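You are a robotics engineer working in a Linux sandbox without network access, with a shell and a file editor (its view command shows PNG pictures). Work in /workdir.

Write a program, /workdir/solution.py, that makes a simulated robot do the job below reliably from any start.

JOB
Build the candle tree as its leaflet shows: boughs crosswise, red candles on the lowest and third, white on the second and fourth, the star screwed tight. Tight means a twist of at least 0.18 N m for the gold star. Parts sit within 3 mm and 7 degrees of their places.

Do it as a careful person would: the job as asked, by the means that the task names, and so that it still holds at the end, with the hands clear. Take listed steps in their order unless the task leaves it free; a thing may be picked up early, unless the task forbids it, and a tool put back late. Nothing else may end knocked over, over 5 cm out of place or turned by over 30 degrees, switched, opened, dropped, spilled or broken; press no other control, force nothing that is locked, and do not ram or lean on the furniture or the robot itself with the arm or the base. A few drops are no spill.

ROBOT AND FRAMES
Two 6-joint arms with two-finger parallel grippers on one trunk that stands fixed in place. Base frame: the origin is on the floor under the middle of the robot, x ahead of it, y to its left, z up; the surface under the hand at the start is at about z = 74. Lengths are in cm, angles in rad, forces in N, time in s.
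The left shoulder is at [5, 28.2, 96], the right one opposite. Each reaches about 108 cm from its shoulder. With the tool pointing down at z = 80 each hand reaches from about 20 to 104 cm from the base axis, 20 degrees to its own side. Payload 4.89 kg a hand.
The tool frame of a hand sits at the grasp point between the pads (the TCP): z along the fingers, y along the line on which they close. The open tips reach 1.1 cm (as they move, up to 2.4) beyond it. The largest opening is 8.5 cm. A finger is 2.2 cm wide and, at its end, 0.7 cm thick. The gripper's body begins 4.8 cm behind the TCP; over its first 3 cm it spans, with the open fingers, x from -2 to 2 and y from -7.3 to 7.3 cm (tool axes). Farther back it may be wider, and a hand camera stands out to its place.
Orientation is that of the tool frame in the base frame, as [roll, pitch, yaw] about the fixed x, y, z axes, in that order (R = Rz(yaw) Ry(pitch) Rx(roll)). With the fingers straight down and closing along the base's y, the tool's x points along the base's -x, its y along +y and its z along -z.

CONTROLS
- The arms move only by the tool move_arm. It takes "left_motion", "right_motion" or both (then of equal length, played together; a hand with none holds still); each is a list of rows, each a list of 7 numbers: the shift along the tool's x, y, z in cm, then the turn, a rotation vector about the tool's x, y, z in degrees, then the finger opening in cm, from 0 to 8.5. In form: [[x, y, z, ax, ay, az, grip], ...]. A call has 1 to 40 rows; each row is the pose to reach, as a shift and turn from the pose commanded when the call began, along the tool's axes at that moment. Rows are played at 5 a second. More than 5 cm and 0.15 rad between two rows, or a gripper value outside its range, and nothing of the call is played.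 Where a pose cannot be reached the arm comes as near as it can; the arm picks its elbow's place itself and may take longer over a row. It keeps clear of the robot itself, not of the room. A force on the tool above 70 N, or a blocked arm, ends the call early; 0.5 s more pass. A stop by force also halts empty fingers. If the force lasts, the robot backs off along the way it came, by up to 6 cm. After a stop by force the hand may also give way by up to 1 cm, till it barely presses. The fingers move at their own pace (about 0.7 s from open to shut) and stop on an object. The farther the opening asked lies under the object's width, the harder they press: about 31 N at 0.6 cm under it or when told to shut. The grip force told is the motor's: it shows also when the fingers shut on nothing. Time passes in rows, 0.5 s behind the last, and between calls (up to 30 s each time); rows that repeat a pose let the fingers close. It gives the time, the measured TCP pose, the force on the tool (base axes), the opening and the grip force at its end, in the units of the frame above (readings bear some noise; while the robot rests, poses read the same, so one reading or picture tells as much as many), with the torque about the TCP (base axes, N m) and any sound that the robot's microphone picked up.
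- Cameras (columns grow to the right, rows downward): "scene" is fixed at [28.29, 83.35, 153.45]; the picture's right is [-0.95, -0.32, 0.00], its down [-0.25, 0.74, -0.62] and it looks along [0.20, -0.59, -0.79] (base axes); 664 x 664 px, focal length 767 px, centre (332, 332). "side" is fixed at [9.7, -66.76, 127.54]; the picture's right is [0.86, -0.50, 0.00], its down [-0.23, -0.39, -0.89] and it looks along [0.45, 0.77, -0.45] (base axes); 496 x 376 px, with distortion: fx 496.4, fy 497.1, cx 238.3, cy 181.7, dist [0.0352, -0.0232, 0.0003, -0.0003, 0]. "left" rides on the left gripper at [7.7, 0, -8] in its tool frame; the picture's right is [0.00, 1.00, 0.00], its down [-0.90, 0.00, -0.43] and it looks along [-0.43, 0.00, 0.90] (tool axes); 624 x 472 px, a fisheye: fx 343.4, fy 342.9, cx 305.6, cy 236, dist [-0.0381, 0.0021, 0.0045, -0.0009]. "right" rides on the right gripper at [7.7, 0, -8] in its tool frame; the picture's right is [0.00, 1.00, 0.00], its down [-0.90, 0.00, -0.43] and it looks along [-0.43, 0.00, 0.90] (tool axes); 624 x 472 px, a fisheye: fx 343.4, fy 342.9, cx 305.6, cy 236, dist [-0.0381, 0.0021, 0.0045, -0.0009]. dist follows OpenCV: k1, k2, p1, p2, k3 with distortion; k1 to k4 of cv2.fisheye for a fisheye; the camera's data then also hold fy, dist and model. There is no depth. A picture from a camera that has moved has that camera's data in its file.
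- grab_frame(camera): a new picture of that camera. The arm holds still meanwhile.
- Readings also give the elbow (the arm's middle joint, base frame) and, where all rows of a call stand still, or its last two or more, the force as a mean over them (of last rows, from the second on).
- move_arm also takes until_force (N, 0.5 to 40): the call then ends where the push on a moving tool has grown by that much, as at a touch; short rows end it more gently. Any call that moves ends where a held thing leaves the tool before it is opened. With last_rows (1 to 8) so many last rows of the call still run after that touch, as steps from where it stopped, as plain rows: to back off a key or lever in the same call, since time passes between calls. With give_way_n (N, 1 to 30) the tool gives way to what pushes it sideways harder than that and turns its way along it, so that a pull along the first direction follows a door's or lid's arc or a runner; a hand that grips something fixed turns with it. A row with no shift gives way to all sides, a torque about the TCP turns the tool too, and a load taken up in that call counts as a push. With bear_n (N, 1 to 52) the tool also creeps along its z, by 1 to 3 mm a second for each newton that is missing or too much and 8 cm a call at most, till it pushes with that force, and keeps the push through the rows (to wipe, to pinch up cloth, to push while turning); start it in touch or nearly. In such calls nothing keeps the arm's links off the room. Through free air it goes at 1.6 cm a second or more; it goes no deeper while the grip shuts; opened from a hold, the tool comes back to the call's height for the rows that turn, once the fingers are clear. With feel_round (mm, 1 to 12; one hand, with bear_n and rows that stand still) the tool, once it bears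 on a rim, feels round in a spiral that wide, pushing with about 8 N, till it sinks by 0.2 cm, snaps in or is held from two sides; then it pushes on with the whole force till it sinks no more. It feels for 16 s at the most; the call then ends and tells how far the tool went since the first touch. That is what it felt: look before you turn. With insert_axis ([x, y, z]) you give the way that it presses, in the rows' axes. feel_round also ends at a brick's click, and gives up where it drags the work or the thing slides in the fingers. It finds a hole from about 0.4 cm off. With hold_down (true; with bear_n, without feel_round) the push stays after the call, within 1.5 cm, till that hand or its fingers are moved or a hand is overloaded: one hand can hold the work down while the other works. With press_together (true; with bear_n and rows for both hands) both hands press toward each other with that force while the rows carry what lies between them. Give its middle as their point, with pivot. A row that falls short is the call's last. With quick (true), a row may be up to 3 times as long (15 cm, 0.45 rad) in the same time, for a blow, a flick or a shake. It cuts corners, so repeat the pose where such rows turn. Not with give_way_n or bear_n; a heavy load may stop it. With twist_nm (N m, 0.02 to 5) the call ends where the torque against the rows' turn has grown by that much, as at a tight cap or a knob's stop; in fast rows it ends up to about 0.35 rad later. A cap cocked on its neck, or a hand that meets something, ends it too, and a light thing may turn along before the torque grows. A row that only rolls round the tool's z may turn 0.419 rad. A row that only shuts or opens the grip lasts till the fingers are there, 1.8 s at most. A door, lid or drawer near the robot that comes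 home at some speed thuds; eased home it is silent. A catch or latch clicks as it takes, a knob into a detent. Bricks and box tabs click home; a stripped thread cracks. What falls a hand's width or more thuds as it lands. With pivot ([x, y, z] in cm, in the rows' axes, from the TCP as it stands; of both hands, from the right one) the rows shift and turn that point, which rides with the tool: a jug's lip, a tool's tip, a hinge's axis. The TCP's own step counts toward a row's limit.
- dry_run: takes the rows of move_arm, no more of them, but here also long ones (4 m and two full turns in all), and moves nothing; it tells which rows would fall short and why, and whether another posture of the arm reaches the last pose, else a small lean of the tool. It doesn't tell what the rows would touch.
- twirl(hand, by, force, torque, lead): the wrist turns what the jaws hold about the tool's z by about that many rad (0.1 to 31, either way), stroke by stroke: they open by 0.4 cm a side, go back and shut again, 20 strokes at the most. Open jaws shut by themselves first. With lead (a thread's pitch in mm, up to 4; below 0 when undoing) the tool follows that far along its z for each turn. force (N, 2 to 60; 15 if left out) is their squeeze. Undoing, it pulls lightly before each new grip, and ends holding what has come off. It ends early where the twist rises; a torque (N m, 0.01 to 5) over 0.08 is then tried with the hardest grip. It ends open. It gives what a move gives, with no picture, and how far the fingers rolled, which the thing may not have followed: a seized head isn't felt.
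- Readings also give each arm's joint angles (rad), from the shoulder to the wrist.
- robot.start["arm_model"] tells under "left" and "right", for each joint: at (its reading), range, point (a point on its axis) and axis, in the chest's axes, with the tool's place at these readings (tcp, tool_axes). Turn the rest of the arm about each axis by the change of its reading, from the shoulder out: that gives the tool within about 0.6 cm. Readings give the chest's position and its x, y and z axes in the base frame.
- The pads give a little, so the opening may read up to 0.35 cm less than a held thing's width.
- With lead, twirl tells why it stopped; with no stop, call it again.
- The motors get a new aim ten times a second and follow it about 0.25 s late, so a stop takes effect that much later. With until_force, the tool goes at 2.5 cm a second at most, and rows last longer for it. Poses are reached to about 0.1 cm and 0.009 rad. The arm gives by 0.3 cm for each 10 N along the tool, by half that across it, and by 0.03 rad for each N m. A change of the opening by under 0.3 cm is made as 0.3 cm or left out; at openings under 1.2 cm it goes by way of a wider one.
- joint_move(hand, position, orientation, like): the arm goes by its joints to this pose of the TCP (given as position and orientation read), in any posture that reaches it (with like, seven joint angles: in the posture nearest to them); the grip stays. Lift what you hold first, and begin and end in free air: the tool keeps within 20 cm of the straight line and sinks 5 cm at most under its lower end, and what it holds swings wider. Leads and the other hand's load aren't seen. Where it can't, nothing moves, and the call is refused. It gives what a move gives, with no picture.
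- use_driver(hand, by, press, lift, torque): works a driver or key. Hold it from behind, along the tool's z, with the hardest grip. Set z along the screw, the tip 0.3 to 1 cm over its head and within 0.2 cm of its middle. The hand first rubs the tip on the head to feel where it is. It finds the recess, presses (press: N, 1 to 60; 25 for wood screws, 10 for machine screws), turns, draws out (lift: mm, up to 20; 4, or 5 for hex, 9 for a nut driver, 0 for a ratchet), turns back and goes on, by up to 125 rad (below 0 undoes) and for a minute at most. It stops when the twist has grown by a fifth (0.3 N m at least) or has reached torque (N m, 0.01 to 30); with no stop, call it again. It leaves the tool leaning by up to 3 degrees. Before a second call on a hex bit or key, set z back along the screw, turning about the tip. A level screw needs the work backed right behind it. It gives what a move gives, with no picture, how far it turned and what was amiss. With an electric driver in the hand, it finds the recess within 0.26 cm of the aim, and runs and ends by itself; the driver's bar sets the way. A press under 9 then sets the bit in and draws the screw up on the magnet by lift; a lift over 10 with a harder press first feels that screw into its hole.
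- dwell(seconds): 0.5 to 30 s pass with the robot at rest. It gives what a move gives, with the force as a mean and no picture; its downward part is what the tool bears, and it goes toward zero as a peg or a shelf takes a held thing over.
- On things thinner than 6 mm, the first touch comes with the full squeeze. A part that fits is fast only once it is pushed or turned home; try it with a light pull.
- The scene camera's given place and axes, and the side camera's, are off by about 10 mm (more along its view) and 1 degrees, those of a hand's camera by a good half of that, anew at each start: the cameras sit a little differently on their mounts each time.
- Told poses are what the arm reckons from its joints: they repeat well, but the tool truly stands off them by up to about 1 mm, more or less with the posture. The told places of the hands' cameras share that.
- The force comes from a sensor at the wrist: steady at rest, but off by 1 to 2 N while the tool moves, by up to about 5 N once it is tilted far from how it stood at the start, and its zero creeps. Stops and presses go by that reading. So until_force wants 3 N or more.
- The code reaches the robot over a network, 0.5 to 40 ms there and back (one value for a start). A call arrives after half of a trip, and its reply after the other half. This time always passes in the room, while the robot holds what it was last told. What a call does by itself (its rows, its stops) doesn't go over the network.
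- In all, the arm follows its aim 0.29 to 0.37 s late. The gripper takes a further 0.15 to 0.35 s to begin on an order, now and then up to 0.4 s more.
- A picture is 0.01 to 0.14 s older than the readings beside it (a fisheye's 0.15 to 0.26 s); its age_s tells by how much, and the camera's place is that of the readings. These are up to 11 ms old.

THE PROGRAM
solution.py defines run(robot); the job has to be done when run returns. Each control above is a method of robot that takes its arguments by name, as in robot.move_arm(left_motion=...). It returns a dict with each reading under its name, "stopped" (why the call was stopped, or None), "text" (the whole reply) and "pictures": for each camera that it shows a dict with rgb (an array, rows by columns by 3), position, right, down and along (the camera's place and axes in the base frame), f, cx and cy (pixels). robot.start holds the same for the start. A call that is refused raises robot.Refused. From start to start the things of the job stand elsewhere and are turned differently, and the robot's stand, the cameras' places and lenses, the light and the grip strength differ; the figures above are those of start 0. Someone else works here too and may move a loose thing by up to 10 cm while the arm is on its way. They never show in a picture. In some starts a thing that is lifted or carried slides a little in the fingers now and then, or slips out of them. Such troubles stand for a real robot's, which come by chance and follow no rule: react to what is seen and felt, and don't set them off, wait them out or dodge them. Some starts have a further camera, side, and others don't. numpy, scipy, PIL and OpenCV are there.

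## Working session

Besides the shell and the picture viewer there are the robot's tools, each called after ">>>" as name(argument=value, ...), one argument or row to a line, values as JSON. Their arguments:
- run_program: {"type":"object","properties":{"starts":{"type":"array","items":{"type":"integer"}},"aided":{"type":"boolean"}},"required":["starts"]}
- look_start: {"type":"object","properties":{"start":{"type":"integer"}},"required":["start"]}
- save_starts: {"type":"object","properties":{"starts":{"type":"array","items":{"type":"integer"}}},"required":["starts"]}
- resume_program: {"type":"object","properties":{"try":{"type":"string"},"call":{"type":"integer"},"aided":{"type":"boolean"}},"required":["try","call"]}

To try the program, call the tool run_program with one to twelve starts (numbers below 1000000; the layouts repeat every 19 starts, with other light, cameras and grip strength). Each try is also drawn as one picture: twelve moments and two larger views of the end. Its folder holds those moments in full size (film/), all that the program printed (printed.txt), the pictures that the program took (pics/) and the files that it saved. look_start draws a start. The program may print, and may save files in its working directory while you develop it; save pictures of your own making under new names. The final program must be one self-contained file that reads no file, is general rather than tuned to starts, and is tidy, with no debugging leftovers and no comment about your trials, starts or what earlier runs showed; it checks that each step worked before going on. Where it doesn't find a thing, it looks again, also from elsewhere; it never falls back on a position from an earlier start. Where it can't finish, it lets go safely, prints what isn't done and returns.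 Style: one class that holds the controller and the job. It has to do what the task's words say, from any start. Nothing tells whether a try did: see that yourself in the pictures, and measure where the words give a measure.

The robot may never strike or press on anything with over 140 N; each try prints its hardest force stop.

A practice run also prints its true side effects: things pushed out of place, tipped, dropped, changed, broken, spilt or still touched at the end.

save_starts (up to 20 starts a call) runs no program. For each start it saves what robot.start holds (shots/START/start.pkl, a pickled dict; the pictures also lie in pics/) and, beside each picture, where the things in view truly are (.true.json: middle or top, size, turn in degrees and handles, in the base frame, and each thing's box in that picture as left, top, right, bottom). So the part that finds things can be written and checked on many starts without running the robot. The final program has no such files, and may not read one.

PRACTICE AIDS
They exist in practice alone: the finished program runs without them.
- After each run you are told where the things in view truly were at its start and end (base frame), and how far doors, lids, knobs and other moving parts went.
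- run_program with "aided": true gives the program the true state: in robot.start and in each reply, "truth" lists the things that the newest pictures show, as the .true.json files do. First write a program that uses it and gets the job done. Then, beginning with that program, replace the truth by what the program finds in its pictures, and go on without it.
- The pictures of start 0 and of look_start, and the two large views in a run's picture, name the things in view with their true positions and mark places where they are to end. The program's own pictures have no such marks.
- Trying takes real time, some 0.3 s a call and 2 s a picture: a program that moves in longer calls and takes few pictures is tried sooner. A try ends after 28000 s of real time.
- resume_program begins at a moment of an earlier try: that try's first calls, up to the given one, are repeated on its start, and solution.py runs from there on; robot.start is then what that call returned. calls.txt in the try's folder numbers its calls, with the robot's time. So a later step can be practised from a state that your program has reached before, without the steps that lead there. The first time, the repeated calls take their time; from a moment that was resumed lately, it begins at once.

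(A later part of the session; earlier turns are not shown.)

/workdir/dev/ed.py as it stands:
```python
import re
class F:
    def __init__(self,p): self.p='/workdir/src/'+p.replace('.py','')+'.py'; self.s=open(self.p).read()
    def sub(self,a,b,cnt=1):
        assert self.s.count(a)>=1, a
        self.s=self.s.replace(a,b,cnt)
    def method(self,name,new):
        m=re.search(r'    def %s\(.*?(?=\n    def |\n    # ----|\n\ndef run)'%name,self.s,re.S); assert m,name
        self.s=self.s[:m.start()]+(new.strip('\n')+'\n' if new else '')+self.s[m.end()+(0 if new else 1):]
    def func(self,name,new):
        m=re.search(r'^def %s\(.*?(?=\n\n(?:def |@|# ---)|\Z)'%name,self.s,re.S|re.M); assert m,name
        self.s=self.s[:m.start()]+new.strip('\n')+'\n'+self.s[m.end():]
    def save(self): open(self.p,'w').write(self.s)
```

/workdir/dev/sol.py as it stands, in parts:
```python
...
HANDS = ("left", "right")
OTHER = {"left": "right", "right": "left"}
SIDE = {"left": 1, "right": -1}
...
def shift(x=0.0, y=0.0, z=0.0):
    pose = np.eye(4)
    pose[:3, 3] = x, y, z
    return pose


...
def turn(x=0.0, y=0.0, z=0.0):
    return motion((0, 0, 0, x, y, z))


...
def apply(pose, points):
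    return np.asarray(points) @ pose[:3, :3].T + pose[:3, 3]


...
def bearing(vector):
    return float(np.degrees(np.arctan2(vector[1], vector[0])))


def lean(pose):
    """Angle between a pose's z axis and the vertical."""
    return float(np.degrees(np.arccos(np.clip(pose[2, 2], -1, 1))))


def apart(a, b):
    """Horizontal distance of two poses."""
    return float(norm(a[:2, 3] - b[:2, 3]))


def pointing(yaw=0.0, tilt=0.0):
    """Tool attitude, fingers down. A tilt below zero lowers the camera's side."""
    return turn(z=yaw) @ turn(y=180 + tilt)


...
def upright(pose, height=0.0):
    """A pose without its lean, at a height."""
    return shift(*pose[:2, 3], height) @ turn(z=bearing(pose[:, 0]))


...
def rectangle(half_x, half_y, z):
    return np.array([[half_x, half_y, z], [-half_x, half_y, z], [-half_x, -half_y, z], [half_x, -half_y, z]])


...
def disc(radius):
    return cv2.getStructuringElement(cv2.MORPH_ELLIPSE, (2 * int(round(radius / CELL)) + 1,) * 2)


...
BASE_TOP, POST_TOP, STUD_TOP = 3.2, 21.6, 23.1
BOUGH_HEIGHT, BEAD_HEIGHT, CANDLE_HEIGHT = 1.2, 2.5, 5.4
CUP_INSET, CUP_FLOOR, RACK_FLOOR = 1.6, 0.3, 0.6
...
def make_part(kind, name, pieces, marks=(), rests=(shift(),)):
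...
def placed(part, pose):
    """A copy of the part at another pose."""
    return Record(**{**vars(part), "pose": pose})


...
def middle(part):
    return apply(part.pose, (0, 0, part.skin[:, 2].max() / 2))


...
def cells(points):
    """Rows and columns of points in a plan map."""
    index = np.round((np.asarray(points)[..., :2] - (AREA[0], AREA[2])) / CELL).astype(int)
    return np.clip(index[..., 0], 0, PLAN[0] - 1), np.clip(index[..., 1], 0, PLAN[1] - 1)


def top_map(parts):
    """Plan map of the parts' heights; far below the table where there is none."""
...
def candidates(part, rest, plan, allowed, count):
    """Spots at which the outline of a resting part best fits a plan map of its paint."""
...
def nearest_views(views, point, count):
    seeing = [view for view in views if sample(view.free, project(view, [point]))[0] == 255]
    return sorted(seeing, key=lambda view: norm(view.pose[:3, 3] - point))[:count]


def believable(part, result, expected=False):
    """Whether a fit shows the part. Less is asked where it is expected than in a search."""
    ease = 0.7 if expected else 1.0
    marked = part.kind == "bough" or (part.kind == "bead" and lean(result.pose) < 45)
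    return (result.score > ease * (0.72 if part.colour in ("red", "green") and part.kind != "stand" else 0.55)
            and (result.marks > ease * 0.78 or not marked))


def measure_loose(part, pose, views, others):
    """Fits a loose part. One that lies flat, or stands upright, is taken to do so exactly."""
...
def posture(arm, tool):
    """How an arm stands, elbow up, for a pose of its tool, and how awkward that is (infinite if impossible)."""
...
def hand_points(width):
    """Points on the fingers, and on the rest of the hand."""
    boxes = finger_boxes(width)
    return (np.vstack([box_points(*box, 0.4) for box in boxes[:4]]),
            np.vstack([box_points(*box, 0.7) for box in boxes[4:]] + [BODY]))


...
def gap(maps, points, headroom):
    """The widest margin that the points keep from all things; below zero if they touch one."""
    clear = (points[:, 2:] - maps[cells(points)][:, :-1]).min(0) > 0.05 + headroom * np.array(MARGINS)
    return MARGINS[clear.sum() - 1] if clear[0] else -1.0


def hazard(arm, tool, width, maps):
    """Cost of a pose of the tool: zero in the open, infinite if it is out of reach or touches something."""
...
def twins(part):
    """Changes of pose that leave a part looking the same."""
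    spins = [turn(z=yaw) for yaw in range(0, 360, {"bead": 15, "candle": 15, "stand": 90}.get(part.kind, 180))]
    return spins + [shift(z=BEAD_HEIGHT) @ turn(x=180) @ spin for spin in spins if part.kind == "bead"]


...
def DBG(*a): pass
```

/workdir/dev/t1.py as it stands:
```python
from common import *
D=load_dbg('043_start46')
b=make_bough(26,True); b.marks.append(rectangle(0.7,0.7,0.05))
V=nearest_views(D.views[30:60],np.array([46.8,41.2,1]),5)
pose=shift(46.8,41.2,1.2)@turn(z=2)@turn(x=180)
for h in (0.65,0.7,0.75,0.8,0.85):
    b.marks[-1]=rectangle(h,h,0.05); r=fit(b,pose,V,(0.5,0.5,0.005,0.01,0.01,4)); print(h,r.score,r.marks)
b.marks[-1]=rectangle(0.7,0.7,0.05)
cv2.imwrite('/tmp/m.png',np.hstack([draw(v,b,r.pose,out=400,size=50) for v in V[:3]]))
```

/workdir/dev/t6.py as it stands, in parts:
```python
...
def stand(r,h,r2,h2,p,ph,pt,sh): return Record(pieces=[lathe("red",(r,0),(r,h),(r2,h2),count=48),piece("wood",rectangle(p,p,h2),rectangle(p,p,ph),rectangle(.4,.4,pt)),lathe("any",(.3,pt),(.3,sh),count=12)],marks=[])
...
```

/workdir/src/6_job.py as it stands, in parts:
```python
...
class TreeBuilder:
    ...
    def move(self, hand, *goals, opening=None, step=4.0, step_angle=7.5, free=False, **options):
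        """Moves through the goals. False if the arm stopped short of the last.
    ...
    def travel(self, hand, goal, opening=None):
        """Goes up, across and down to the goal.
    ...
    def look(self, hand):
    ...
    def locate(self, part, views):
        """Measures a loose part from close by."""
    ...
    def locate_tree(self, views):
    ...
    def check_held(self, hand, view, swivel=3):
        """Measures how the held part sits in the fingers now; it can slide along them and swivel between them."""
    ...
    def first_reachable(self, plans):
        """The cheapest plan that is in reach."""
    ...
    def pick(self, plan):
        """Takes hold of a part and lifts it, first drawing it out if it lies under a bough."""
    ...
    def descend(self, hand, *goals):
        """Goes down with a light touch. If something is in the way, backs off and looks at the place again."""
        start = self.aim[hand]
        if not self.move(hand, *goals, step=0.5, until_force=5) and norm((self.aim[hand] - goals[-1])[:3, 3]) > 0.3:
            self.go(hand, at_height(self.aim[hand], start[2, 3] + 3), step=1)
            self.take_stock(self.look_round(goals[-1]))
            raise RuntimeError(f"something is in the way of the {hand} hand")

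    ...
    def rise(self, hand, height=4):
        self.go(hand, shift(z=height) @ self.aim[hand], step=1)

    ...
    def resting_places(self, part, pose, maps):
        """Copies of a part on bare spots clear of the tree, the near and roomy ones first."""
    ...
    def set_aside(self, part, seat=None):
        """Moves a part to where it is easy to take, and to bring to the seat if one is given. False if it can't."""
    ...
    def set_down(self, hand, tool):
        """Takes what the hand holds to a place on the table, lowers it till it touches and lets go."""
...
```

```bash
cd /workdir && grep -n "PRINT" runs/043_start46/log.txt | head -2; sed -n 150,200p runs/043_start46/log.txt | cut -c1-200; cd dev; sed -i 's/D.views\[30:60\]/D.views[31:38]/' t1.py; OMP_NUM_THREADS=1 python t1.py
```

```text
200:PRINT Trying again: the 26 cm bough slipped out of the fingers.
390:PRINT Trying again: no 26 cm bough was found.
site [1.5973525613556894, inf]
plan 26 cm bough 14 ('left', 3.6, [array([  48.28,   44.  ,    2.9 ,  -46.33,   -0.41, -172.92]), array([ 51.53,  26.31,   6.1 , -16.57, -26.85, -61.84])])
aside 18 cm bough [65.  52.   0.6] -0.11
    mv l t142 c89 [59.78 22.9  28.1 ] e [ 0.03  0.03  0.   -0.01 -0.11  0.22] F [-0.1, 0.2, -0.5] w 0.00 
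    mv l t143 c90 [43.79 37.67 28.1 ] e [-0.02 -0.    0.03  0.3  -0.02  0.04] F [-0.3, -0.2, -0.3] w 4.61 
    mv l t150 c91 [43.79 37.67 12.9 ] e [0.   0.   0.03 0.07 0.1  0.04] F [-0.6, 0.7, -0.1] w 4.61 
    look 27
    fit 14 18 cm bough [27] [ 0.05  0.08  0.03  0.11 -0.32 -0.06] 0.98 1.00
    fit 15 18 cm bough [27] [ 0.01 -0.    0.    0.   -0.    0.01] 0.98 1.00
    fit 16 18 cm bough [27] [-0.    0.    0.01  0.01 -0.14 -0.  ] 0.98 1.00
locate 18 cm bough 0.98 1.00 0.98
    mv l t152 c94 [37.88 37.09 12.9 ] e [-0.02  0.03  0.03  0.1  -0.02 -0.01] F [-0.2, 0.3, -0.2] w 4.61 
    mv l t155 c95 [37.88 37.09  6.9 ] e [ 0.03 -0.01 -0.02  0.15  0.1  -0.01] F [-0.2, 0.4, 0.1] w 4.61 
    look 28
    fit 17 18 cm bough [27, 28] [ 0.01 -0.    0.02 -0.09  0.21  0.05] 0.97 1.00
    fit 18 18 cm bough [27, 28] [-0.02  0.    0.   -0.    0.   -0.01] 0.97 1.00
    fit 19 18 cm bough [28] [ 0.03  0.    0.07 -0.09  0.29  0.1 ] 0.95 1.00
locate 18 cm bough 0.97 1.00 0.95
    mv l t159 c98 [37.88 37.1   2.9 ] e [ 0.06 -0.   -0.04  0.13  0.1   0.03] F [0.0, 0.6, -0.2] w 4.61 
    mv l t161 c99 [37.88 37.1   2.9 ] e [ 0.06 -0.   -0.02  0.13  0.1   0.03] F [-0.3, 0.4, -0.2] w 3.01 
closed 18 cm bough None [-0.3  0.4 -0.2] 30.00
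    mv l t163 c100 [37.88 37.1   6.2 ] e [ 0.05 -0.01 -0.02  0.13  0.1   0.03] F [-0.7, 0.3, -1.0] w 3.01 
    mv l t166 c101 [65.  52.   6.9] e [ 0.04  0.08  0.03 -0.   -0.08 -0.06] F [-0.6, 0.3, -0.3] w 3.01 
    mv l t169 c102 [64.98 52.03  3.55] e [ 0.03 -0.02 -0.02 -0.   -0.17 -0.05] F [-0.2, 0.4, -0.6] w 3.01 
    mv l t171 c103 [64.98 52.03  2.75] e [ 0.11  0.02 -0.19  0.01  0.06 -0.05] F [-0.3, 0.0, 0.8] w 3.01 stopped in row 9 (left hand): the force 
    mv l t173 c104 [64.98 52.04  2.91] e [ 0.05  0.02 -0.04  0.01  0.04 -0.04] F [-0.2, 0.1, 0.4] w 4.25 
    mv l t174 c105 [64.98 52.04  6.91] e [ 0.1  -0.01 -0.04  0.01  0.04 -0.04] F [-0.2, 0.0, -0.2] w 4.25 
costs [0.81 0.01 0.01 0.74 0.01 0.03] False
site [1.5973525613556894, inf]
plan 26 cm bough 14 ('left', 3.6, [array([  48.28,   44.  ,    2.9 ,  -46.33,   -0.41, -172.92]), array([ 51.53,  26.31,   6.1 , -16.57, -26.85, -61.84])])
    mv l t178 c107 [64.94 52.03 28.1 ] e [-0.03  0.01  0.   -0.01 -0.08 -0.03] F [-0.9, 0.0, -0.3] w 4.25 
    mv l t185 c108 [42.28 43.89 12.9 ] e [ 0.07  0.03 -0.06 -0.13 -0.31 -0.06] F [-0.9, 0.2, 0.0] w 4.61 
    look 29
    fit 20 26 cm bough [29] [-0.01  0.06  0.13 -0.06  0.55 -0.04] 0.95 0.99
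    fit 21 26 cm bough [29] [-0.    0.    0.    0.   -0.   -0.01] 0.95 0.98
    fit 22 26 cm bough [29] [ 0.03 -0.    0.03  0.    0.23  0.01] 0.94 0.98
locate 26 cm bough 0.95 0.98 0.94
    mv l t187 c111 [48.29 43.93 12.9 ] e [ 0.01  0.01  0.05 -0.09 -0.31 -0.11] F [-1.1, -0.1, -0.1] w 4.64 
    mv l t190 c112 [48.29 43.93  6.9 ] e [-0.01  0.   -0.05  0.08  0.09 -0.21] F [-0.2, -0.6, 0.0] w 4.61 
    look 30
    fit 23 26 cm bough [29, 30] [ 0.09  0.02  0.02  0.84  0.16 -0.07] 0.92 0.91
    fit 24 26 cm bough [29, 30] [-0.03 -0.    0.    0.    0.   -0.01] 0.91 0.93
    fit 25 26 cm bough [30] [ 0.02  0.01  0.05 -0.   -0.24  0.04] 0.90 0.93
locate 26 cm bough 0.91 0.93 0.90
    mv l t194 c115 [48.23 43.91  2.9 ] e [ 0.02  0.   -0.06  0.05  0.09 -0.28] F [-0.1, 0.4, 0.2] w 4.61 
    mv l t195 c116 [48.23 43.91  2.9 ] e [ 0.03  0.   -0.06  0.1   0.09 -0.18] F [-0.7, -0.1, 0.4] w 3.01 
closed 26 cm bough None [-0.7 -0.1  0.4] 29.80
    mv l t198 c117 [48.23 43.91  6.2 ] e [ 0.01  0.   -0.06  0.1   0.09 -0.18] F [-0.2, 0.1, -1.2] w 3.01 
    mv l t199 c119 [47.33 28.94 31.2 ] e [  0.81  18.56   7.05  47.77  27.75 161.07] F [-0.3, 0.2, -0.5] w 0.00 stopped in row 5 (left hand): the held t
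    mv l t201 c120 [48.29 43.87 18.22] e [-0.04 -0.03  0.07  0.1  -0.1   0.27] F [-0.5, 0.4, -0.2] w 4.16 
PRINT Trying again: the 26 cm bough slipped out of the fingers.
0.65 0.8800205077830111 0.9845081669799467
0.7 0.8815537922589736 1.0
0.75 0.8812811554891231 0.9821232412663012
0.8 0.8791268223413916 0.9569603870793348
0.85 0.871061270117166 0.8478368179164036
```

View /tmp/m.png

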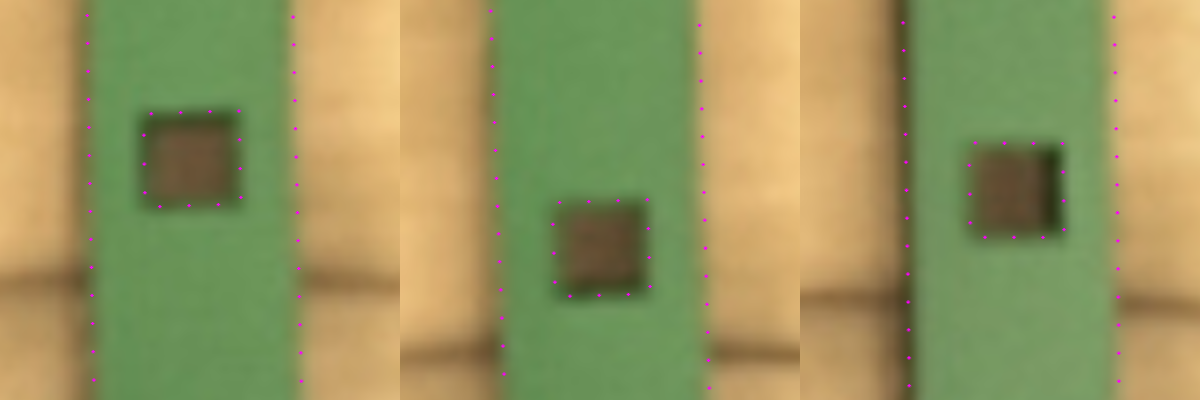

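```bash
cd /workdir && rm -rf src_bak_043 && cp -r src src_bak_043 && cat > dev/e.py <<'EOF'
from ed import F
f=F('3_parts')
f.sub('''LEAFLET = (''','''OVERTURNED = shift(z=BOUGH_HEIGHT) @ turn(x=180)  # a bough, cups down
LEAFLET = (''')
f.sub('''    marks = [rectangle(0.7, 0.7, BOUGH_HEIGHT - 0.05)]''','''    marks = [rectangle(0.7, 0.7, z) for z in (0.05, BOUGH_HEIGHT - 0.05)]''')
f.sub('''[bar], marks)''','''[bar], marks, (shift(), OVERTURNED, shift(0, 0.6, 1.5) @ turn(x=90)))''')
f.sub('''    bough = make_part("bough", f"{length} cm bough", [bar], marks, (shift(), OVERTURNED, shift(0, 0.6, 1.5) @ turn(x=90)))''',
'''    rests = (shift(), OVERTURNED, shift(0, 0.6, 1.5) @ turn(x=90))
    bough = make_part("bough", f"{length} cm bough", [bar], marks, rests)''')
f.func('lying','''
def lying(part):
    """Whether a part that has to be held from its top lies on its side or upside down."""
    return part.kind != "bead" and lean(part.pose) > 45


def lose(part):
    """Notes that a part has to be looked for, near where it was."""
    part.pose, part.last_seen = None, part.pose
''')
f.save()

f=F('4_fit')
f.sub('''    period = 360 if lean(rest) > 45 else 180 if part.kind in ("bough", "star", "tree") else 1
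''','''    long = part.kind in ("bough", "tree")
    period = 180 if long else 360 if lean(rest) > 45 else 180 if part.kind == "star" else 1
''')
f.sub('''3 if part.kind in ("bough", "tree") else 12''','''3 if long else 12''')
f.sub('''    marked = part.kind == "bough" or (part.kind == "bead" and lean(result.pose) < 45)''',
'''    marked = part.kind in ("bough", "bead") and abs(result.pose[2, 2]) > 0.7''')
f.func('detect','''
def sightings(model, rest, count, known, scene):
    """Believable fits of a part that rests in this attitude, the best first."""
    standing = lean(rest) < 45
    racked = standing and model.kind == "candle"
    yaws = ({"stand": (0, 30, 60), "tree": (0, 90)} if standing
            else {"bead": range(0, 180, 20), "candle": (0, 180), "bough": (0, 180)})
    taken = cv2.dilate(top_map(known), disc(0.5)) > 0
    allowed = scene.peaks > 2 if model.kind == "tree" else scene.low & (scene.peaks >= 1.2 * racked)
    results = []
    for spot in candidates(model, rest, scene.maps[model.colour] * ~taken, allowed, count + 4):
        under = scene.ground[cells(spot[:3, 3])]
        lifts = [RACK_FLOOR] if racked else [0] + [under - 0.3] * int(1.2 < under < 4)
        near = nearest_views(scene.views, spot[:3, 3] + (0, 0, 2), 5)
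        others = [part for part in known if apart(part.pose, spot) < 20]
        fits = [measure_loose(model, shift(z=lift) @ spot @ turn(z=yaw) @ rest, near, others)
                for lift in lifts for yaw in yaws.get(model.kind, (0,))]
        DBG("cand", model.name, round(lean(rest)), spot[:2, 3], max((round(f.score, 2), round(f.marks, 2)) for f in fits))
        results += [result for result in fits if believable(model, result)
                    and -0.7 < apply(result.pose, model.skin)[:, 2].min() < max(lifts) + 1.6]
    return sorted(results, key=lambda result: -result.score)


def detect(wanted, known, scene):
    """Gives a pose to each of the wanted parts that the scene shows, apart from the known parts."""
    known = list(known)
    groups = {part.name: [other for other in wanted if other.name == part.name] for part in wanted}
    for rank, missing in itertools.product(range(3), groups.values()):
        if not missing or rank >= len(missing[0].rests):
            continue
        model = missing[0]
        for result in sightings(model, model.rests[rank], len(missing), known, scene):
            centre = middle(placed(model, result.pose))
            if missing and all(norm(centre - middle(part)) > 2.5 for part in known if part.colour == model.colour):
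                missing[0].pose = result.pose
                known.append(missing.pop(0))
''')
f.save()

f=F('5_plan')
f.sub('''    if part.kind == "bough":
        holds, rolls = [(0.3, 0, 0), (0.1, 2.6, 30), (0.4, 1.5, 36), (1.0, 4.4, 21), (2.5, 6.2, 10)], (0,)
        if purpose == "shift":
            holds = [(abs(back) / 5 + abs(tilt) / 100, back, tilt) for back in (0, -3.5, 3.5, -7, 7) for tilt in tilts]
            rolls = (0, -10, 10)
        width, ways = 3.0, [(cost + abs(roll) / 10,
                             shift(-back, 0, 0.6) @ turn(x=roll) @ shift(z=2.3) @ pointing(0, -tilt))
                            for cost, back, tilt in holds for roll in rolls if abs(back) < part.length / 2]
''','''    if part.kind == "bough":
        side_up = OVERTURNED if purpose != "mount" and lying(part) else shift()
        width, ways = 3.0, [(cost, side_up @ tool) for cost, tool in bough_holds(part, purpose)]
''')
f.sub('''def grasps(part, purpose):''','''def bough_holds(bough, purpose):
    """Costs and poses of a tool that takes a bough by its sides."""
    if purpose == "pass":
        return [(0, shift(-0.5 if lying(bough) else -4, 0, 2.68) @ pointing(180, 45))]
    holds, rolls = [(0.3, 0, 0), (0.1, 2.6, 30), (0.4, 1.5, 36), (1.0, 4.4, 21), (2.5, 6.2, 10)], (0,)
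    if purpose == "shift":
        holds = [(abs(back) / 5 + abs(tilt) / 100, back, tilt) for back in (0, -3.5, 3.5, -7, 7) for tilt in (0, -25, 25)]
        rolls = (0, -10, 10)
    return [(cost + abs(roll) / 10, shift(-back, 0, 0.6) @ turn(x=roll) @ shift(z=2.3) @ pointing(0, -tilt))
            for cost, back, tilt in holds for roll in rolls if abs(back) < bough.length / 2]


def grasps(part, purpose):''')
f.save()

f=F('6_job')
f.sub('''            held.part.pose, held.part.last_seen = None, held.part.pose''','''            lose(held.part)''')
f.sub('''        self.doubt += cv2.dilate(top_map([part]), disc(1)) > 0
        part.pose, part.last_seen = None, part.pose''','''        self.doubt += cv2.dilate(top_map([part]), disc(1)) > 0
        lose(part)''')
f.sub('''part.pose, part.last_seen = None, part.pose''','''lose(part)''',9)
f.sub('''bough.pose, bough.last_seen = None, bough.pose''','''lose(bough)''')
f.method('roomy','''
    def roomy(self, hand, tool, maps, margin):
        """Whether the hand, with what it holds, keeps off the table and this margin from everything on it."""
        width, held = round(self.width(hand)), self.held[hand]
        load = [apply(held.inner, held.part.skin[::5])] if held else []
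        points = apply(tool, np.vstack([*hand_points(width), *load]))
        return (hazard(self.arms[hand], tool, width, maps) < np.inf and points[:, 2].min() > 1
                and gap(maps, points, 0.8) >= margin)
''')
f.sub('''        if self.set_aside(part, seat):
            return True
        near =''','''        if self.tip_over(part) or self.set_aside(part, seat):
            return True
        near =''')
f.sub('''        """Sets a part aside, or else the neighbour that is most in its way, or drags it. False if nothing helps."""''',
'''        """Moves a part that is hard to get at, or the neighbour that is most in its way. False if nothing helps."""''')
f.sub('''            tool = bough.pose @ shift(z=BOUGH_HEIGHT + 0.6 + abs(tilt) / 50) @ pointing(yaw, tilt) @ shift(z=-2.4)
''','''            tool = top @ shift(z=0.6 + abs(tilt) / 50) @ pointing(yaw, tilt) @ shift(z=-2.4)
''')
f.sub('''        plans = []
        for hand, yaw, tilt in''','''        top, plans = upright(bough.pose, middle(bough)[2] + BOUGH_HEIGHT / 2), []
        for hand, yaw, tilt in''')
f.sub('''            if cost < np.inf:
                plans.append(Record(cost=cost, hand=hand, tools=tools))
''','''            plans.append(Record(cost=cost, hand=hand, tools=tools))
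''')
f.sub('''            if len(arm.barred) < 30 and all(posture(arm, tool).strain < np.inf for tool in plan.tools):''',
'''            if len(arm.barred) < 30 and plan.cost + sum(posture(arm, tool).strain for tool in plan.tools) < np.inf:''')
f.sub('''    def pass_over(self, part):
        """Picks up a lying part by its foot and gives it to the other hand, which takes it along its axis."""''',
'''    def tip_over(self, part):
        """Nudges a bough that stands on its edge over onto its underside. False if there is no call or room for it."""
        if part.kind != "bough" or abs(part.pose[2, 2]) > 0.7:
            return False
        maps, plans = self.maps(part), []
        for hand, yaw, along in itertools.product(HANDS, (0, 180), (0, -4, 4)):
            tools = [upright(part.pose @ shift(along, 0, z), 4.6) @ pointing(yaw) for z in (3.4, 0.0)]
            cost = abs(along) / 10 + sum(hazard(self.arms[hand], tool, 0, maps) for tool in tools)
            plans.append(Record(cost=cost, hand=hand, tools=tools))
        plan = self.first_reachable(plans)
        if not plan:
            return False
        DBG("tip", part.name, plan.hand, plan.cost)
        self.reach_for(part, plan, 0)
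        self.move(plan.hand, plan.tools[1], step=0.3, until_force=6)
        self.rise(plan.hand)
        return True

    def reach_for(self, part, plan, opening):
        """Brings the fingertips to where they begin to push a part, which will then have to be found anew."""
        self.travel(plan.hand, shift(z=6) @ plan.tools[0], opening=opening)
        self.locate(part, [self.look(plan.hand)])
        self.descend(plan.hand, plan.tools[0])
        lose(part)

    def meeting(self, plan, grasp):
        """The pose of a part at which it can best change hands, and which of its twins the taker grasps."""
        part, taker, maps, options = plan.part, OTHER[plan.hand], self.maps(plan.part), []
        slope, changes = 45, [change for change in twins(part) if abs((change @ grasp.tool)[0, 1]) > 0.99]
        if part.kind == "bough":
            slope, changes = 90, [shift()]
        for x, y, z, change in itertools.product((46, 52, 58), range(-24, 33, 8), (14, 22, 32), changes):
            pose = shift(x, y, z) @ turn(z=90 * SIDE[taker]) @ turn(y=slope)
            points = apply(pose, part.skin[::5])
            if points[:, 2].min() > 4 and gap(maps, points, 1) >= 3:
                tools = {plan.hand: pose @ plan.grasp.tool, taker: pose @ change @ grasp.tool}
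                cost = sum(hazard(self.arms[hand], shift(z=-5) @ tool @ shift(z=-back), 5, maps)
                           for hand, tool in tools.items() for back in (0, 10))
                options.append((cost + z / 100 + 5 / (1 + apart(pose, self.stand.pose)), pose, change))
        return min(options, key=lambda option: option[0])[1:]

    def pass_over(self, part):
        """Picks up a part as it lies and gives it to the other hand, which takes it from its top."""''')
a=f.s.index('''        grasp, maps = grasps(placed(part, shift()), "mount")[0], self.maps(part)''')
b=f.s.index('''        self.pick(plan)
        self.travel(giver''')
f.s=f.s[:a]+'''        grasp = grasps(placed(part, shift()), "pass")[0]
        pose, change = self.meeting(plan, grasp)
'''+f.s[b:]
f.sub('''        hand, tool = plan.hand, plan.tools[0]
        self.travel(hand, shift(z=6) @ tool, opening=1.5)
        self.locate(bough, [self.look(hand)])
        self.descend(hand, tool)
        lose(bough)
        if not self.move(hand, shift(z=-1.2) @ tool, step=0.1, until_force=3):
            self.move(hand, shift(*offset) @ self.aim[hand], step=0.3, bear_n=6)
        self.rise(hand)
''','''        self.reach_for(bough, plan, 1.5)
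        if not self.move(plan.hand, shift(z=-1.2) @ plan.tools[0], step=0.1, until_force=3):
            self.move(plan.hand, shift(*offset) @ self.aim[plan.hand], step=0.3, bear_n=6)
        self.rise(plan.hand)
''')
f.sub('''        aside = 5.0 * (part.kind == "bough")  # right above the post, a bough would hide the stand
        self.travel(hand, min((tool(STUD_TOP + 2.5) @ shift(y=side * aside) for side in (-1, 1)),
                              key=lambda pose: posture(self.arms[hand], pose).strain))
        view = self.look(hand)
        self.check_held(hand, view)
        self.locate_tree([view])
''','''        self.take_aim(hand, tool(STUD_TOP + 2.5))
''')
f.sub('''    def thread(self, hand):''','''    def take_aim(self, hand, above):
        """Measures the tree and the held part from either side of a pose at which the part would hide the stand."""
        aside, swivel = (6, 3) if self.held[hand].part.kind == "bough" else (2.5, 1)
        maps, sights, views = self.maps(), [above @ shift(y=side * aside) for side in (-1, 1)], []
        for sight in [sight for sight in sights if self.roomy(hand, sight, maps, 1.25)] or [above]:
            self.travel(hand, sight)
            views.append(self.look(hand))
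        self.check_held(hand, views[-1], swivel)
        self.locate_tree(views)

    def thread(self, hand):''')
f.method('put_away','''
    def put_away(self, hand):
        """Sets what the hand holds on a bare spot, with that side up from which it is held."""
        held, maps, grip = self.held[hand], self.maps(), inv(self.held[hand].inner)
        rest = max(held.part.rests, key=lambda rest: lean(rest @ grip))
        yaw = bearing(self.aim[hand][:, 1]) - bearing((rest @ grip)[:, 1])
        for goal in self.resting_places(held.part, shift(*self.aim[hand][:2, 3]) @ turn(z=yaw) @ rest, maps):
            if hazard(self.arms[hand], goal.pose @ grip, held.width + 1.2, maps) < 1:
                return self.set_down(hand, goal.pose @ grip)
        raise RuntimeError(f"there is no place to lay the {held.part.name} down")
''')
f.save()
EOF
cd dev && python e.py && cd .. && python dev/build.py dev && grep -n "lose(" src/6_job.py && sed -n 115,124p runs/043_start46/calls.txt | cut -c1-150; cat dev/build.py; cat dev/reg.py; cat dev/sim.py
```

```text
105:            lose(held.part)
288:        lose(part)
385:        self.close(hand, part, grasp)
405:    def close(self, hand, part, grasp):
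409:            lose(part)
524:        lose(part)
566:        self.close(taker, placed(part, pose), grasp)
867:            lose(part)
949:        lose(part)
115 193.6 s move_arm
116 195.3 s move_arm
117 197.5 s move_arm
118 197.6 s dry_run
119 199.4 s move_arm
120 201.1 s move_arm
121 208.6 s move_arm
122 209.6 s dwell
123 209.6 s grab_frame
124 211.1 s move_arm
import glob,sys,re
src='\n\n\n'.join(open(f).read().strip('\n') for f in sorted(glob.glob('/workdir/src/*.py')))+'\n'
open('/workdir/dev/sol.py','w').write(src+'\n\ndef DBG(*a): pass\n')
mode=sys.argv[1] if len(sys.argv)>1 else ''
if mode=='dev': open('/workdir/solution.py','w').write(src+open('/workdir/dev/hook.py').read()+''.join(open(f).read() for f in sys.argv[2:]))
if mode=='final': open('/workdir/solution.py','w').write(''.join(l for l in src.splitlines(True) if not l.strip().startswith('DBG(')))
"""survey regression"""
from common import *
import sol,glob,multiprocessing as mp
cv2.setNumThreads(1)
f = lambda H: np.where((H < 0)[..., None], 90, cv2.applyColorMap(np.uint8(np.sqrt(np.clip(H, 0, 30) / 30) * 255), cv2.COLORMAP_TURBO)).astype(np.uint8)
def fresh():
    class R:
        class Refused(Exception): pass
    R.start=pickle.load(open('/workdir/shots/0/start.pkl','rb')); return TreeBuilder(R)
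def one(a):
    V=prep(survey(int(a.split('start')[1]))) if a.startswith('008') else load_dbg(a).views[:23]
    J=fresh(); J.take_stock(V)
    T={}
    for v in V:
        for t in v.truth or []: T[tuple(np.round(t['centre'],0))]=t
    E=[min(norm(middle(p)-t['centre']+(0,0,74)) for p in J.things()) for t in T.values()]
    print(a,len(V),'missing',[p.name for p in J.missing()],'err',len(E),np.round(max(E+[0]),2),flush=True)
    pickle.dump({k:([(p.name,p.pose,None,None,None) for p in v] if isinstance(v,list) else v) for k,v in vars(J).items() if k in('tree','loose','relief','clutter')},open(f'/workdir/runs/{a}/snap0.pkl','wb'))
    return cv2.resize(f(J.maps()[...,0]),None,fx=0.6,fy=0.6,interpolation=cv2.INTER_AREA)
names=sys.argv[1:]
with mp.Pool(2) as p: R=p.map(one,names,1)
mont(R,4,'/tmp/a.png',labels=names)
"""offline planning simulator: sim.py [n perturbations] folders"""
from common import *
import sol,glob,multiprocessing as mp,traceback
cv2.setNumThreads(1)
sol.fit=lambda part,pose,*a,**k: Record(pose=pose,score=1.0,marks=1.0)
sol.measure_loose=sol.fit
sol.nearest_views=lambda v,*a: v
LOG=[]
def dbg(tag,*a):
    if tag=='aside': LOG.append(f'aside {a[0]} {a[1][:2]}')
    if tag=='plan' and a[2] and a[2][1]>8: LOG.append(f'cost {a[0]} {a[2][1]}')
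sol.DBG=dbg; sol.print=lambda s,*a: 'is built' in s or LOG.append(s.replace('Trying again: ','!'))
class Sim(TreeBuilder):
    target=None; closing=None; tw=0; nrows=0
    def pose(s,h): return s.aim[h] if hasattr(s,'aim') else TreeBuilder.pose(s,h)
    def width(s,h): return 8 if not hasattr(s,'opening') else s.held[h].width if s.held[h] else s.closing if s.opening[h]==0 and s.closing else s.opening[h]
    def twist(s,h): return 0 if s.opening[h]==0 else 1
    def prepare(s):
        for h in HANDS: s.aim[h]=shift(37,6+57*SIDE[h],38)@pointing(); s.opening[h]=0
        return True
    def look(s,h): return Record(tool=s.aim[h])
    def take_stock(s,v): pass
    def measure_post(s): s.post_measured=True
    def reachable(s,h,*g): return all(posture(s.arms[h],t).strain<np.inf for t in g)
    def take_hold(s,plan): s.target=plan.part; TreeBuilder.take_hold(s,plan)
    def close(s,h,p,g): s.closing=g.width; TreeBuilder.close(s,h,p,g); s.closing=None
    def tighten(s,star):
        s.closing=1; s.target=s.tree[-1]
        try: return TreeBuilder.tighten(s,star)
        finally: s.closing=None
    def move(s,h,*goals,opening=None,step=4.0,step_angle=7.5,free=False,**o):
        if opening is not None: s.opening[h]=opening
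        held=s.held[h]; key=tuple(id(p.pose) for p in s.things(s.target)); P=trace(s.arms[h],(s.aim[h],*goals),step,step_angle); s.nrows+=len(P)
        H=np.maximum(s.clutter,top_map(s.things(s.target)))
        H2=np.maximum(s.clutter,top_map(s.things(s.target,s.stand)))
        for t in P:
            s.aim[h]=t
            if posture(s.arms[h],t).strain==np.inf: LOG.append(f'OUT {h} {s.target and s.target.name} {t[:3,3].round()} {[x.name for x in traceback.extract_stack()[-3:-1]]}')
            pts=apply(t,np.vstack(hand_points(round(s.width(h),1))))
            if (pts[:,2]<H[cells(pts)]-0.1).any() and not (s.target.kind=='star' and apart(t,s.stand.pose)<1): LOG.append(f'HIT {h} {s.target.name}')
            if held:
                pts=apply(t@held.inner,held.part.skin)
                if (pts[:,2]<H2[cells(pts)]-1.5).any(): LOG.append(f'LOADHIT {held.part.name}')
                if 'until_force' in o and step<=0.1:
                    z=0 if apart(t@held.inner,s.stand.pose)>1 else held.part.seat[2,3]
                    if pts[:,2].min()<=z+0.05: return False
        return True
def one(a):
    name,seed=a; LOG.clear(); t0=time.process_time()
    J=job_from(name+'/snap0.pkl'); J.__class__=Sim
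    tr=[t for t in json.load(open(glob.glob(f"/workdir/shots/{int(name.split('start')[1])%19}/**/*scene*.true.json",recursive=True)[0]))['things'] if 'stand' in t['name']][0]
    J.stand.pose=shift(*J.stand.pose[:3,3])@turn(z=tr['yaw']); what=''
    if seed<0: J.clutter=cv2.dilate(J.clutter,disc(-seed*0.25))
    elif seed:
        rng=np.random.default_rng(seed*100+int(name.split('start')[1]))
        P=[J.stand] if seed%2 else [p for p in J.loose if p.kind!='candle' and p.pose is not None]; p=P[rng.integers(len(P))]
        H=J.maps(p)[...,2]; ok=cv2.morphologyEx(np.uint8(J.relief>=0),cv2.MORPH_CLOSE,disc(1))
        for _ in range(200):
            a=rng.uniform(0,6.28); d=rng.uniform(3,10)*np.array([np.cos(a),np.sin(a)]); q=shift(*d)@shift(*p.pose[:2,3])@turn(z=rng.uniform(-30,30))@shift(*-p.pose[:2,3])@p.pose; c=cells(apply(q,p.skin))
            if H[c].max()<0 and ok[c].all(): p.pose=q; what=f'{p.name}->{q[:2,3]}'; break
    try: J.run()
    except Exception as e: LOG.append('FAIL '+(str(e) if type(e) is RuntimeError else traceback.format_exc()))
    return f"{name} s{seed} {what} n={len(J.tree)-1} rows {J.nrows} cpu {time.process_time()-t0:.0f}: "+'; '.join(dict.fromkeys(LOG))
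if __name__=='__main__':
    seeds=eval(sys.argv[1])
    with mp.Pool(2) as p:
        for r in p.imap(one,[(n,s) for n in sys.argv[2:] for s in seeds]): print(r,flush=True)
```

>>> resume_program(
  try="043_start46",
  call=120,
)

```text
start 46: the program ran to its end; ended at 1704 s after 866 calls; force stops 0; side effects: none; picture: runs/044_start46/film.png
truly, at the start (base frame, cm): red tree stand middle [52.6, 24.0, 85.5], turned -152.0 degrees; longest green bough middle [45.6, 44.0, 74.6], turned 1.0 degrees; red candle middle [49.2, -4.1, 77.3], turned 106.0 degrees; red candle middle [54.7, -7.2, 77.3], turned 106.0 degrees; wooden bead middle [40.0, 15.8, 75.2], turned 144.0 degrees; long green bough middle [48.2, 57.3, 74.6], turned 3.0 degrees; white candle middle [51.6, -12.7, 77.3], turned 106.0 degrees; white candle middle [57.2, -15.8, 77.3], turned 106.0 degrees; wooden bead middle [56.9, 5.6, 75.2], turned -178.0 degrees; middle green bough middle [37.7, 37.0, 74.6], turned 6.0 degrees; red candle middle [52.9, -17.1, 77.3], turned 106.0 degrees; red candle middle [53.5, -2.8, 77.3], turned 106.0 degrees; wooden bead middle [32.5, -22.1, 75.2], turned 153.0 degrees; short green bough middle [45.8, 50.2, 74.6], turned -11.0 degrees; white candle middle [50.4, -8.4, 77.3], turned 106.0 degrees; white candle middle [56.0, -11.5, 77.3], turned 106.0 degrees
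truly, at the end (base frame, cm): red tree stand middle [52.6, 24.0, 85.5], turned -152.0 degrees; longest green bough middle [52.6, 24.0, 77.8], turned 117.0 degrees; red candle middle [49.2, 30.6, 87.6], turned 87.0 degrees; red candle middle [55.9, 17.4, 87.6], turned 117.0 degrees; wooden bead middle [52.6, 24.0, 79.6], turned 128.0 degrees; long green bough middle [52.6, 24.0, 81.5], turned 28.0 degrees; white candle middle [44.4, 19.6, 83.9], turned 43.0 degrees; white candle middle [47.8, 21.5, 91.3], turned 162.0 degrees; wooden bead middle [52.6, 24.0, 83.3], turned -178.0 degrees; middle green bough middle [52.6, 24.0, 85.2], turned -63.0 degrees; red candle middle [57.8, 13.9, 80.2], turned 163.0 degrees; red candle middle [47.4, 34.2, 80.2], turned 163.0 degrees; wooden bead middle [52.6, 23.9, 87.0], turned -104.0 degrees; short green bough middle [52.6, 23.9, 88.9], turned -153.0 degrees; white candle middle [61.0, 28.4, 83.9], turned 72.0 degrees; white candle middle [57.5, 26.4, 91.3], turned 103.0 degrees
Trying again: the 26 cm bough slipped out of the fingers.
Trying again: the 22 cm bough slipped out of the fingers.
Trying again: the 18 cm bough is not where it was.
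Trying again: the 18 cm bough slipped out of the fingers.
The candle tree is built and its star is tight.
```

View /workdir/runs/044_start46/film.png

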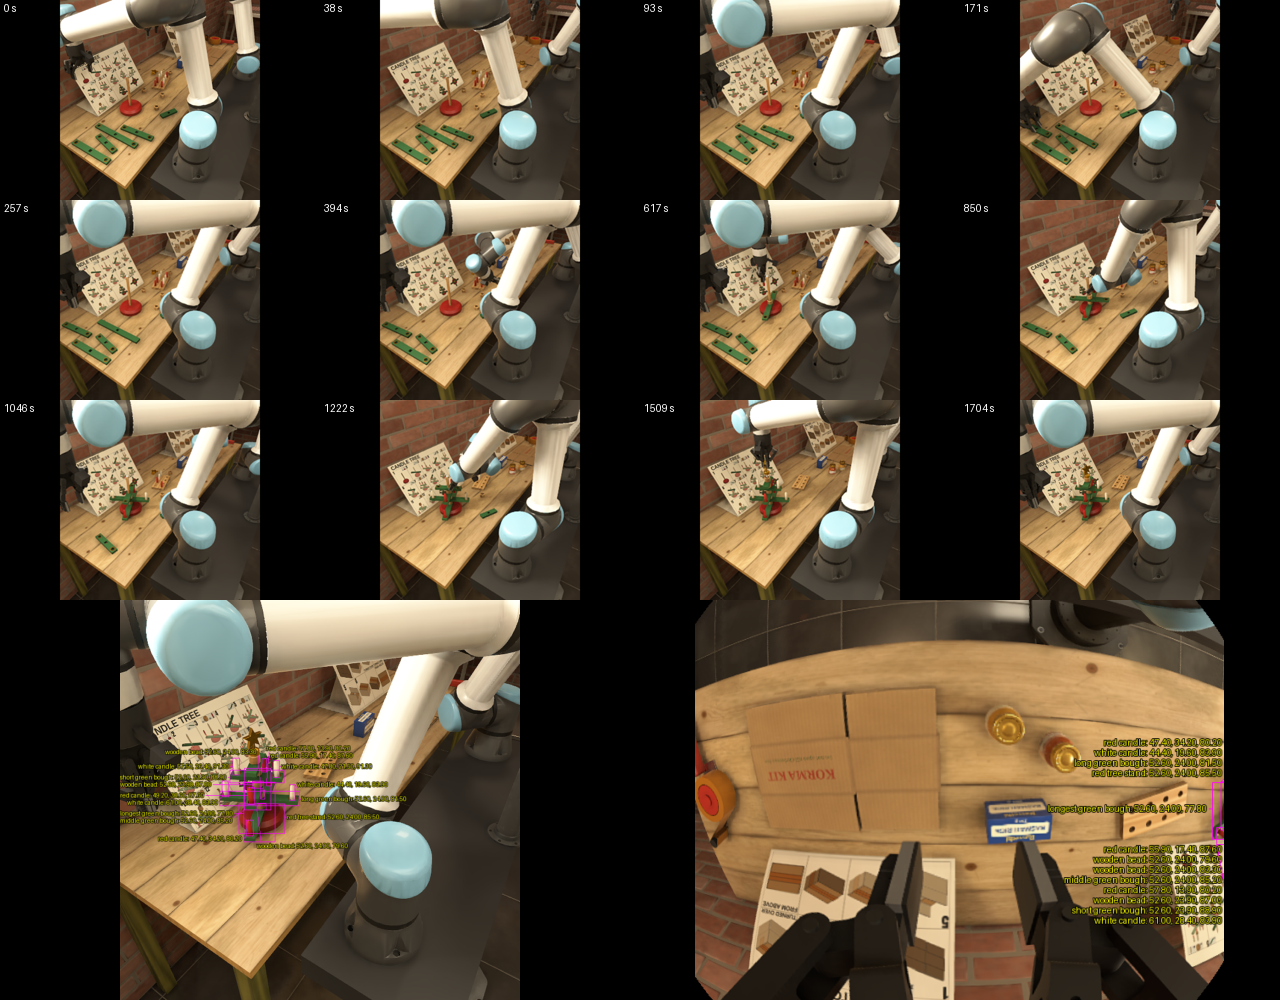

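```bash
cd /workdir && grep -v "^    " runs/044_start46/log.txt | cut -c1-170 | head -90
```

```text
cal left [-0.31  0.52  0.7   0.    0.23 -0.3 ] 0.04
cal right [-0.29  0.17  0.59  0.09 -0.88  0.06] 0.05
stock [] cpu 37
  tree [0.01 0.02] 0.98 true None
post [52.7  23.95] 27.48 None
costs [0.8  0.   0.   0.75 0.03 0.  ] False
site [inf, 1.5918286411513476]
plan 26 cm bough 0 None
aside 26 cm bough [38.   -5.    0.69] -0.30
locate 26 cm bough 0.96 1.00 0.96
locate 26 cm bough 0.94 0.99 0.95
closed 26 cm bough None [-0.8 -0.4  0. ] 29.90
costs [0.8  0.   0.   0.75 0.03 0.  ] False
site [1.5918286411513476, inf]
plan 26 cm bough 0 None
locate 26 cm bough 0.99 1.00 0.99
locate 26 cm bough 0.98 1.00 0.98
closed 26 cm bough None [0.4 0.8 2.1] 29.90
PRINT Trying again: the 26 cm bough slipped out of the fingers.
stock [] cpu 54
costs [0.8  0.   0.   0.75 0.03 0.  ] False
site [1.5918286411513476, inf]
plan 26 cm bough 0 None
locate 26 cm bough 0.93 1.00 0.93
locate 26 cm bough 0.92 0.97 0.91
closed 26 cm bough None [-0.7 -1.2  0.6] 29.80
held [-0.    0.05  0.21 -0.01  0.65 -0.01] 0.86 true None
pass [-0.01  0.02  0.01 -0.04  0.3   0.08] 0.80
pass [-0.02 -0.    0.05 -0.05  0.2  -0.01] 0.76
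closed 26 cm bough None [ 3.2 -0.4 -2.1] 29.60
held [-0.06 -0.07 -0.1  -0.01  3.07  0.01] 0.89 true None
  tree [ 0.07 -0.05] 0.91 true None
thread True 21.04 [-0.1 -0.5  0.5] [0. 0.] 0.27
thread True 20.43 [0.1 0.3 0. ] [0. 0.] 0.26
thread True 19.17 [ 0.6  0.2 -0.2] [0. 0.] 0.28
thread True 13.64 [-0.2 -0.5  0.3] [0. 0.] 0.23
thread True 7.66 [ 0.8 -0.2  0.3] [0. 0.] 0.28
thread True 3.83 [ 0.   0.  -0.1] [0. 0.] 0.20
seated True 0.15 [0.4 0.5 0.5]
sits 26 cm bough [-0.01 -0.03 -0.07  0.35  0.06 -0.11] 0.99 1.00
ADDED 26 cm bough None stand None t 529 cpu 57
plan bead 116 ('left', -0.26, [array([ 39.32,  15.09,   2.83,  14.76, -36.04,  42.87]), array([ 51.75,  23.37,   7.23,   9.11, -37.26,  26.45])])
locate bead 0.66 1.00 0.66
locate bead 0.61 1.00 0.67
closed bead None [-0.9 -0.2  1. ] 30.00
held [0.   0.04 0.06 0.02 0.06 0.  ] 0.82 true None
  tree [-0.11  0.07] 0.85 true None
thread True 21.02 [-0.1 -0.3 -0.5] [0. 0.] 0.01
thread True 20.34 [-0.1  0.  -0.3] [0. 0.] -0.01
thread True 19.13 [-0.3  0.1 -0.1] [0. 0.] -0.03
thread True 13.64 [-0.3  0.2 -0.1] [0. 0.] -0.02
thread True 7.62 [ 0.1 -0.1 -0.4] [0. 0.] 0.01
thread True 5.01 [ 0.3 -0.6 -0.5] [0. 0.] 0.05
seated True 0.08 [0.4 0.3 0.1]
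sits bead [-0.01  0.02  0.04 -0.3   1.02 -0.65] 0.92 0.93
ADDED bead None stand None t 590 cpu 60
plan red candle 288 ('right', 0.17, [array([ 52.93, -17.05,   6.  ,  -0.  ,   0.  , -29.52]), array([57.93, 13.87,  8.9 , -0.  ,  0.  , 27.47])])
locate red candle 0.96 0.00 0.88
locate red candle 0.97 0.00 0.76
closed red candle None [0.8 0.4 0.7] 29.60
  tree [0.05 0.07] 0.87 true None
held [ 0.01  0.03  0.15  0.01 -0.12 -0.  ] 0.94 true None
planted [0. 0. 0.] [ 0.01 -0.    0.2   0.09  0.1   0.01] []
sits red candle [-0.   -0.01 -0.03 -0.18 -0.06 -0.06] 0.95 0.00
ADDED red candle None stand None t 630 cpu 63
plan red candle 216 ('left', 0.38, [array([ 53.56,  -2.83,   6.  ,   0.  ,   0.  , -29.81]), array([47.46, 34.2 ,  8.92, -0.05, -0.02, 27.31])])
locate red candle 0.91 0.00 0.98
locate red candle 0.85 0.00 0.79
closed red candle None [-0.2  0.4  0.6] 29.30
  tree [-0.   -0.05] 0.86 true None
held [ 0.04  0.05  0.13  0.04 -0.48 -0.  ] 0.87 true None
planted [0. 0. 0.] [0.03 0.05 0.25 0.53 0.01 0.19] []
sits red candle [ 0.01  0.03  0.03 -0.33  0.76  0.01] 0.94 0.00
ADDED red candle None stand None t 675 cpu 66
plan 22 cm bough 32 ('left', 0.98, [array([  50.94,   57.43,    2.9 ,  -45.93,   -1.06, -171.4 ]), array([  55.02,   25.2 ,    9.8 ,  -39.64,   -9.69, -147.96])])
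locate 22 cm bough 0.92 0.99 0.92
locate 22 cm bough 0.92 0.99 0.89
closed 22 cm bough None [-0.8  0.   0.4] 29.60
PRINT Trying again: the 22 cm bough slipped out of the fingers.
stock [] cpu 74
plan 22 cm bough 32 ('left', 0.98, [array([  51.02,   57.36,    2.9 ,  -45.99,   -0.96, -171.63]), array([  55.02,   25.2 ,    9.8 ,  -39.64,   -9.69, -147.96])])
locate 22 cm bough 0.92 1.00 0.94
locate 22 cm bough 0.90 0.98 0.90
closed 22 cm bough None [-0.4  0.   0.4] 30.00
held [ 0.01  0.08 -0.04 -0.    1.7  -0.24] 0.95 true None
  tree [ 0.03 -0.13] 0.85 true None
thread True 21.05 [-2.7 -1.6  1.5] [0. 0.] 0.04
thread True 20.42 [-0.5  0.   0. ] [-0.07 -0.04] 0.07
thread True 19.05 [-0.1 -0.1  0.2] [-0.07 -0.04] 0.04
thread True 13.63 [0.  0.2 0. ] [-0.07 -0.04] 0.06
```

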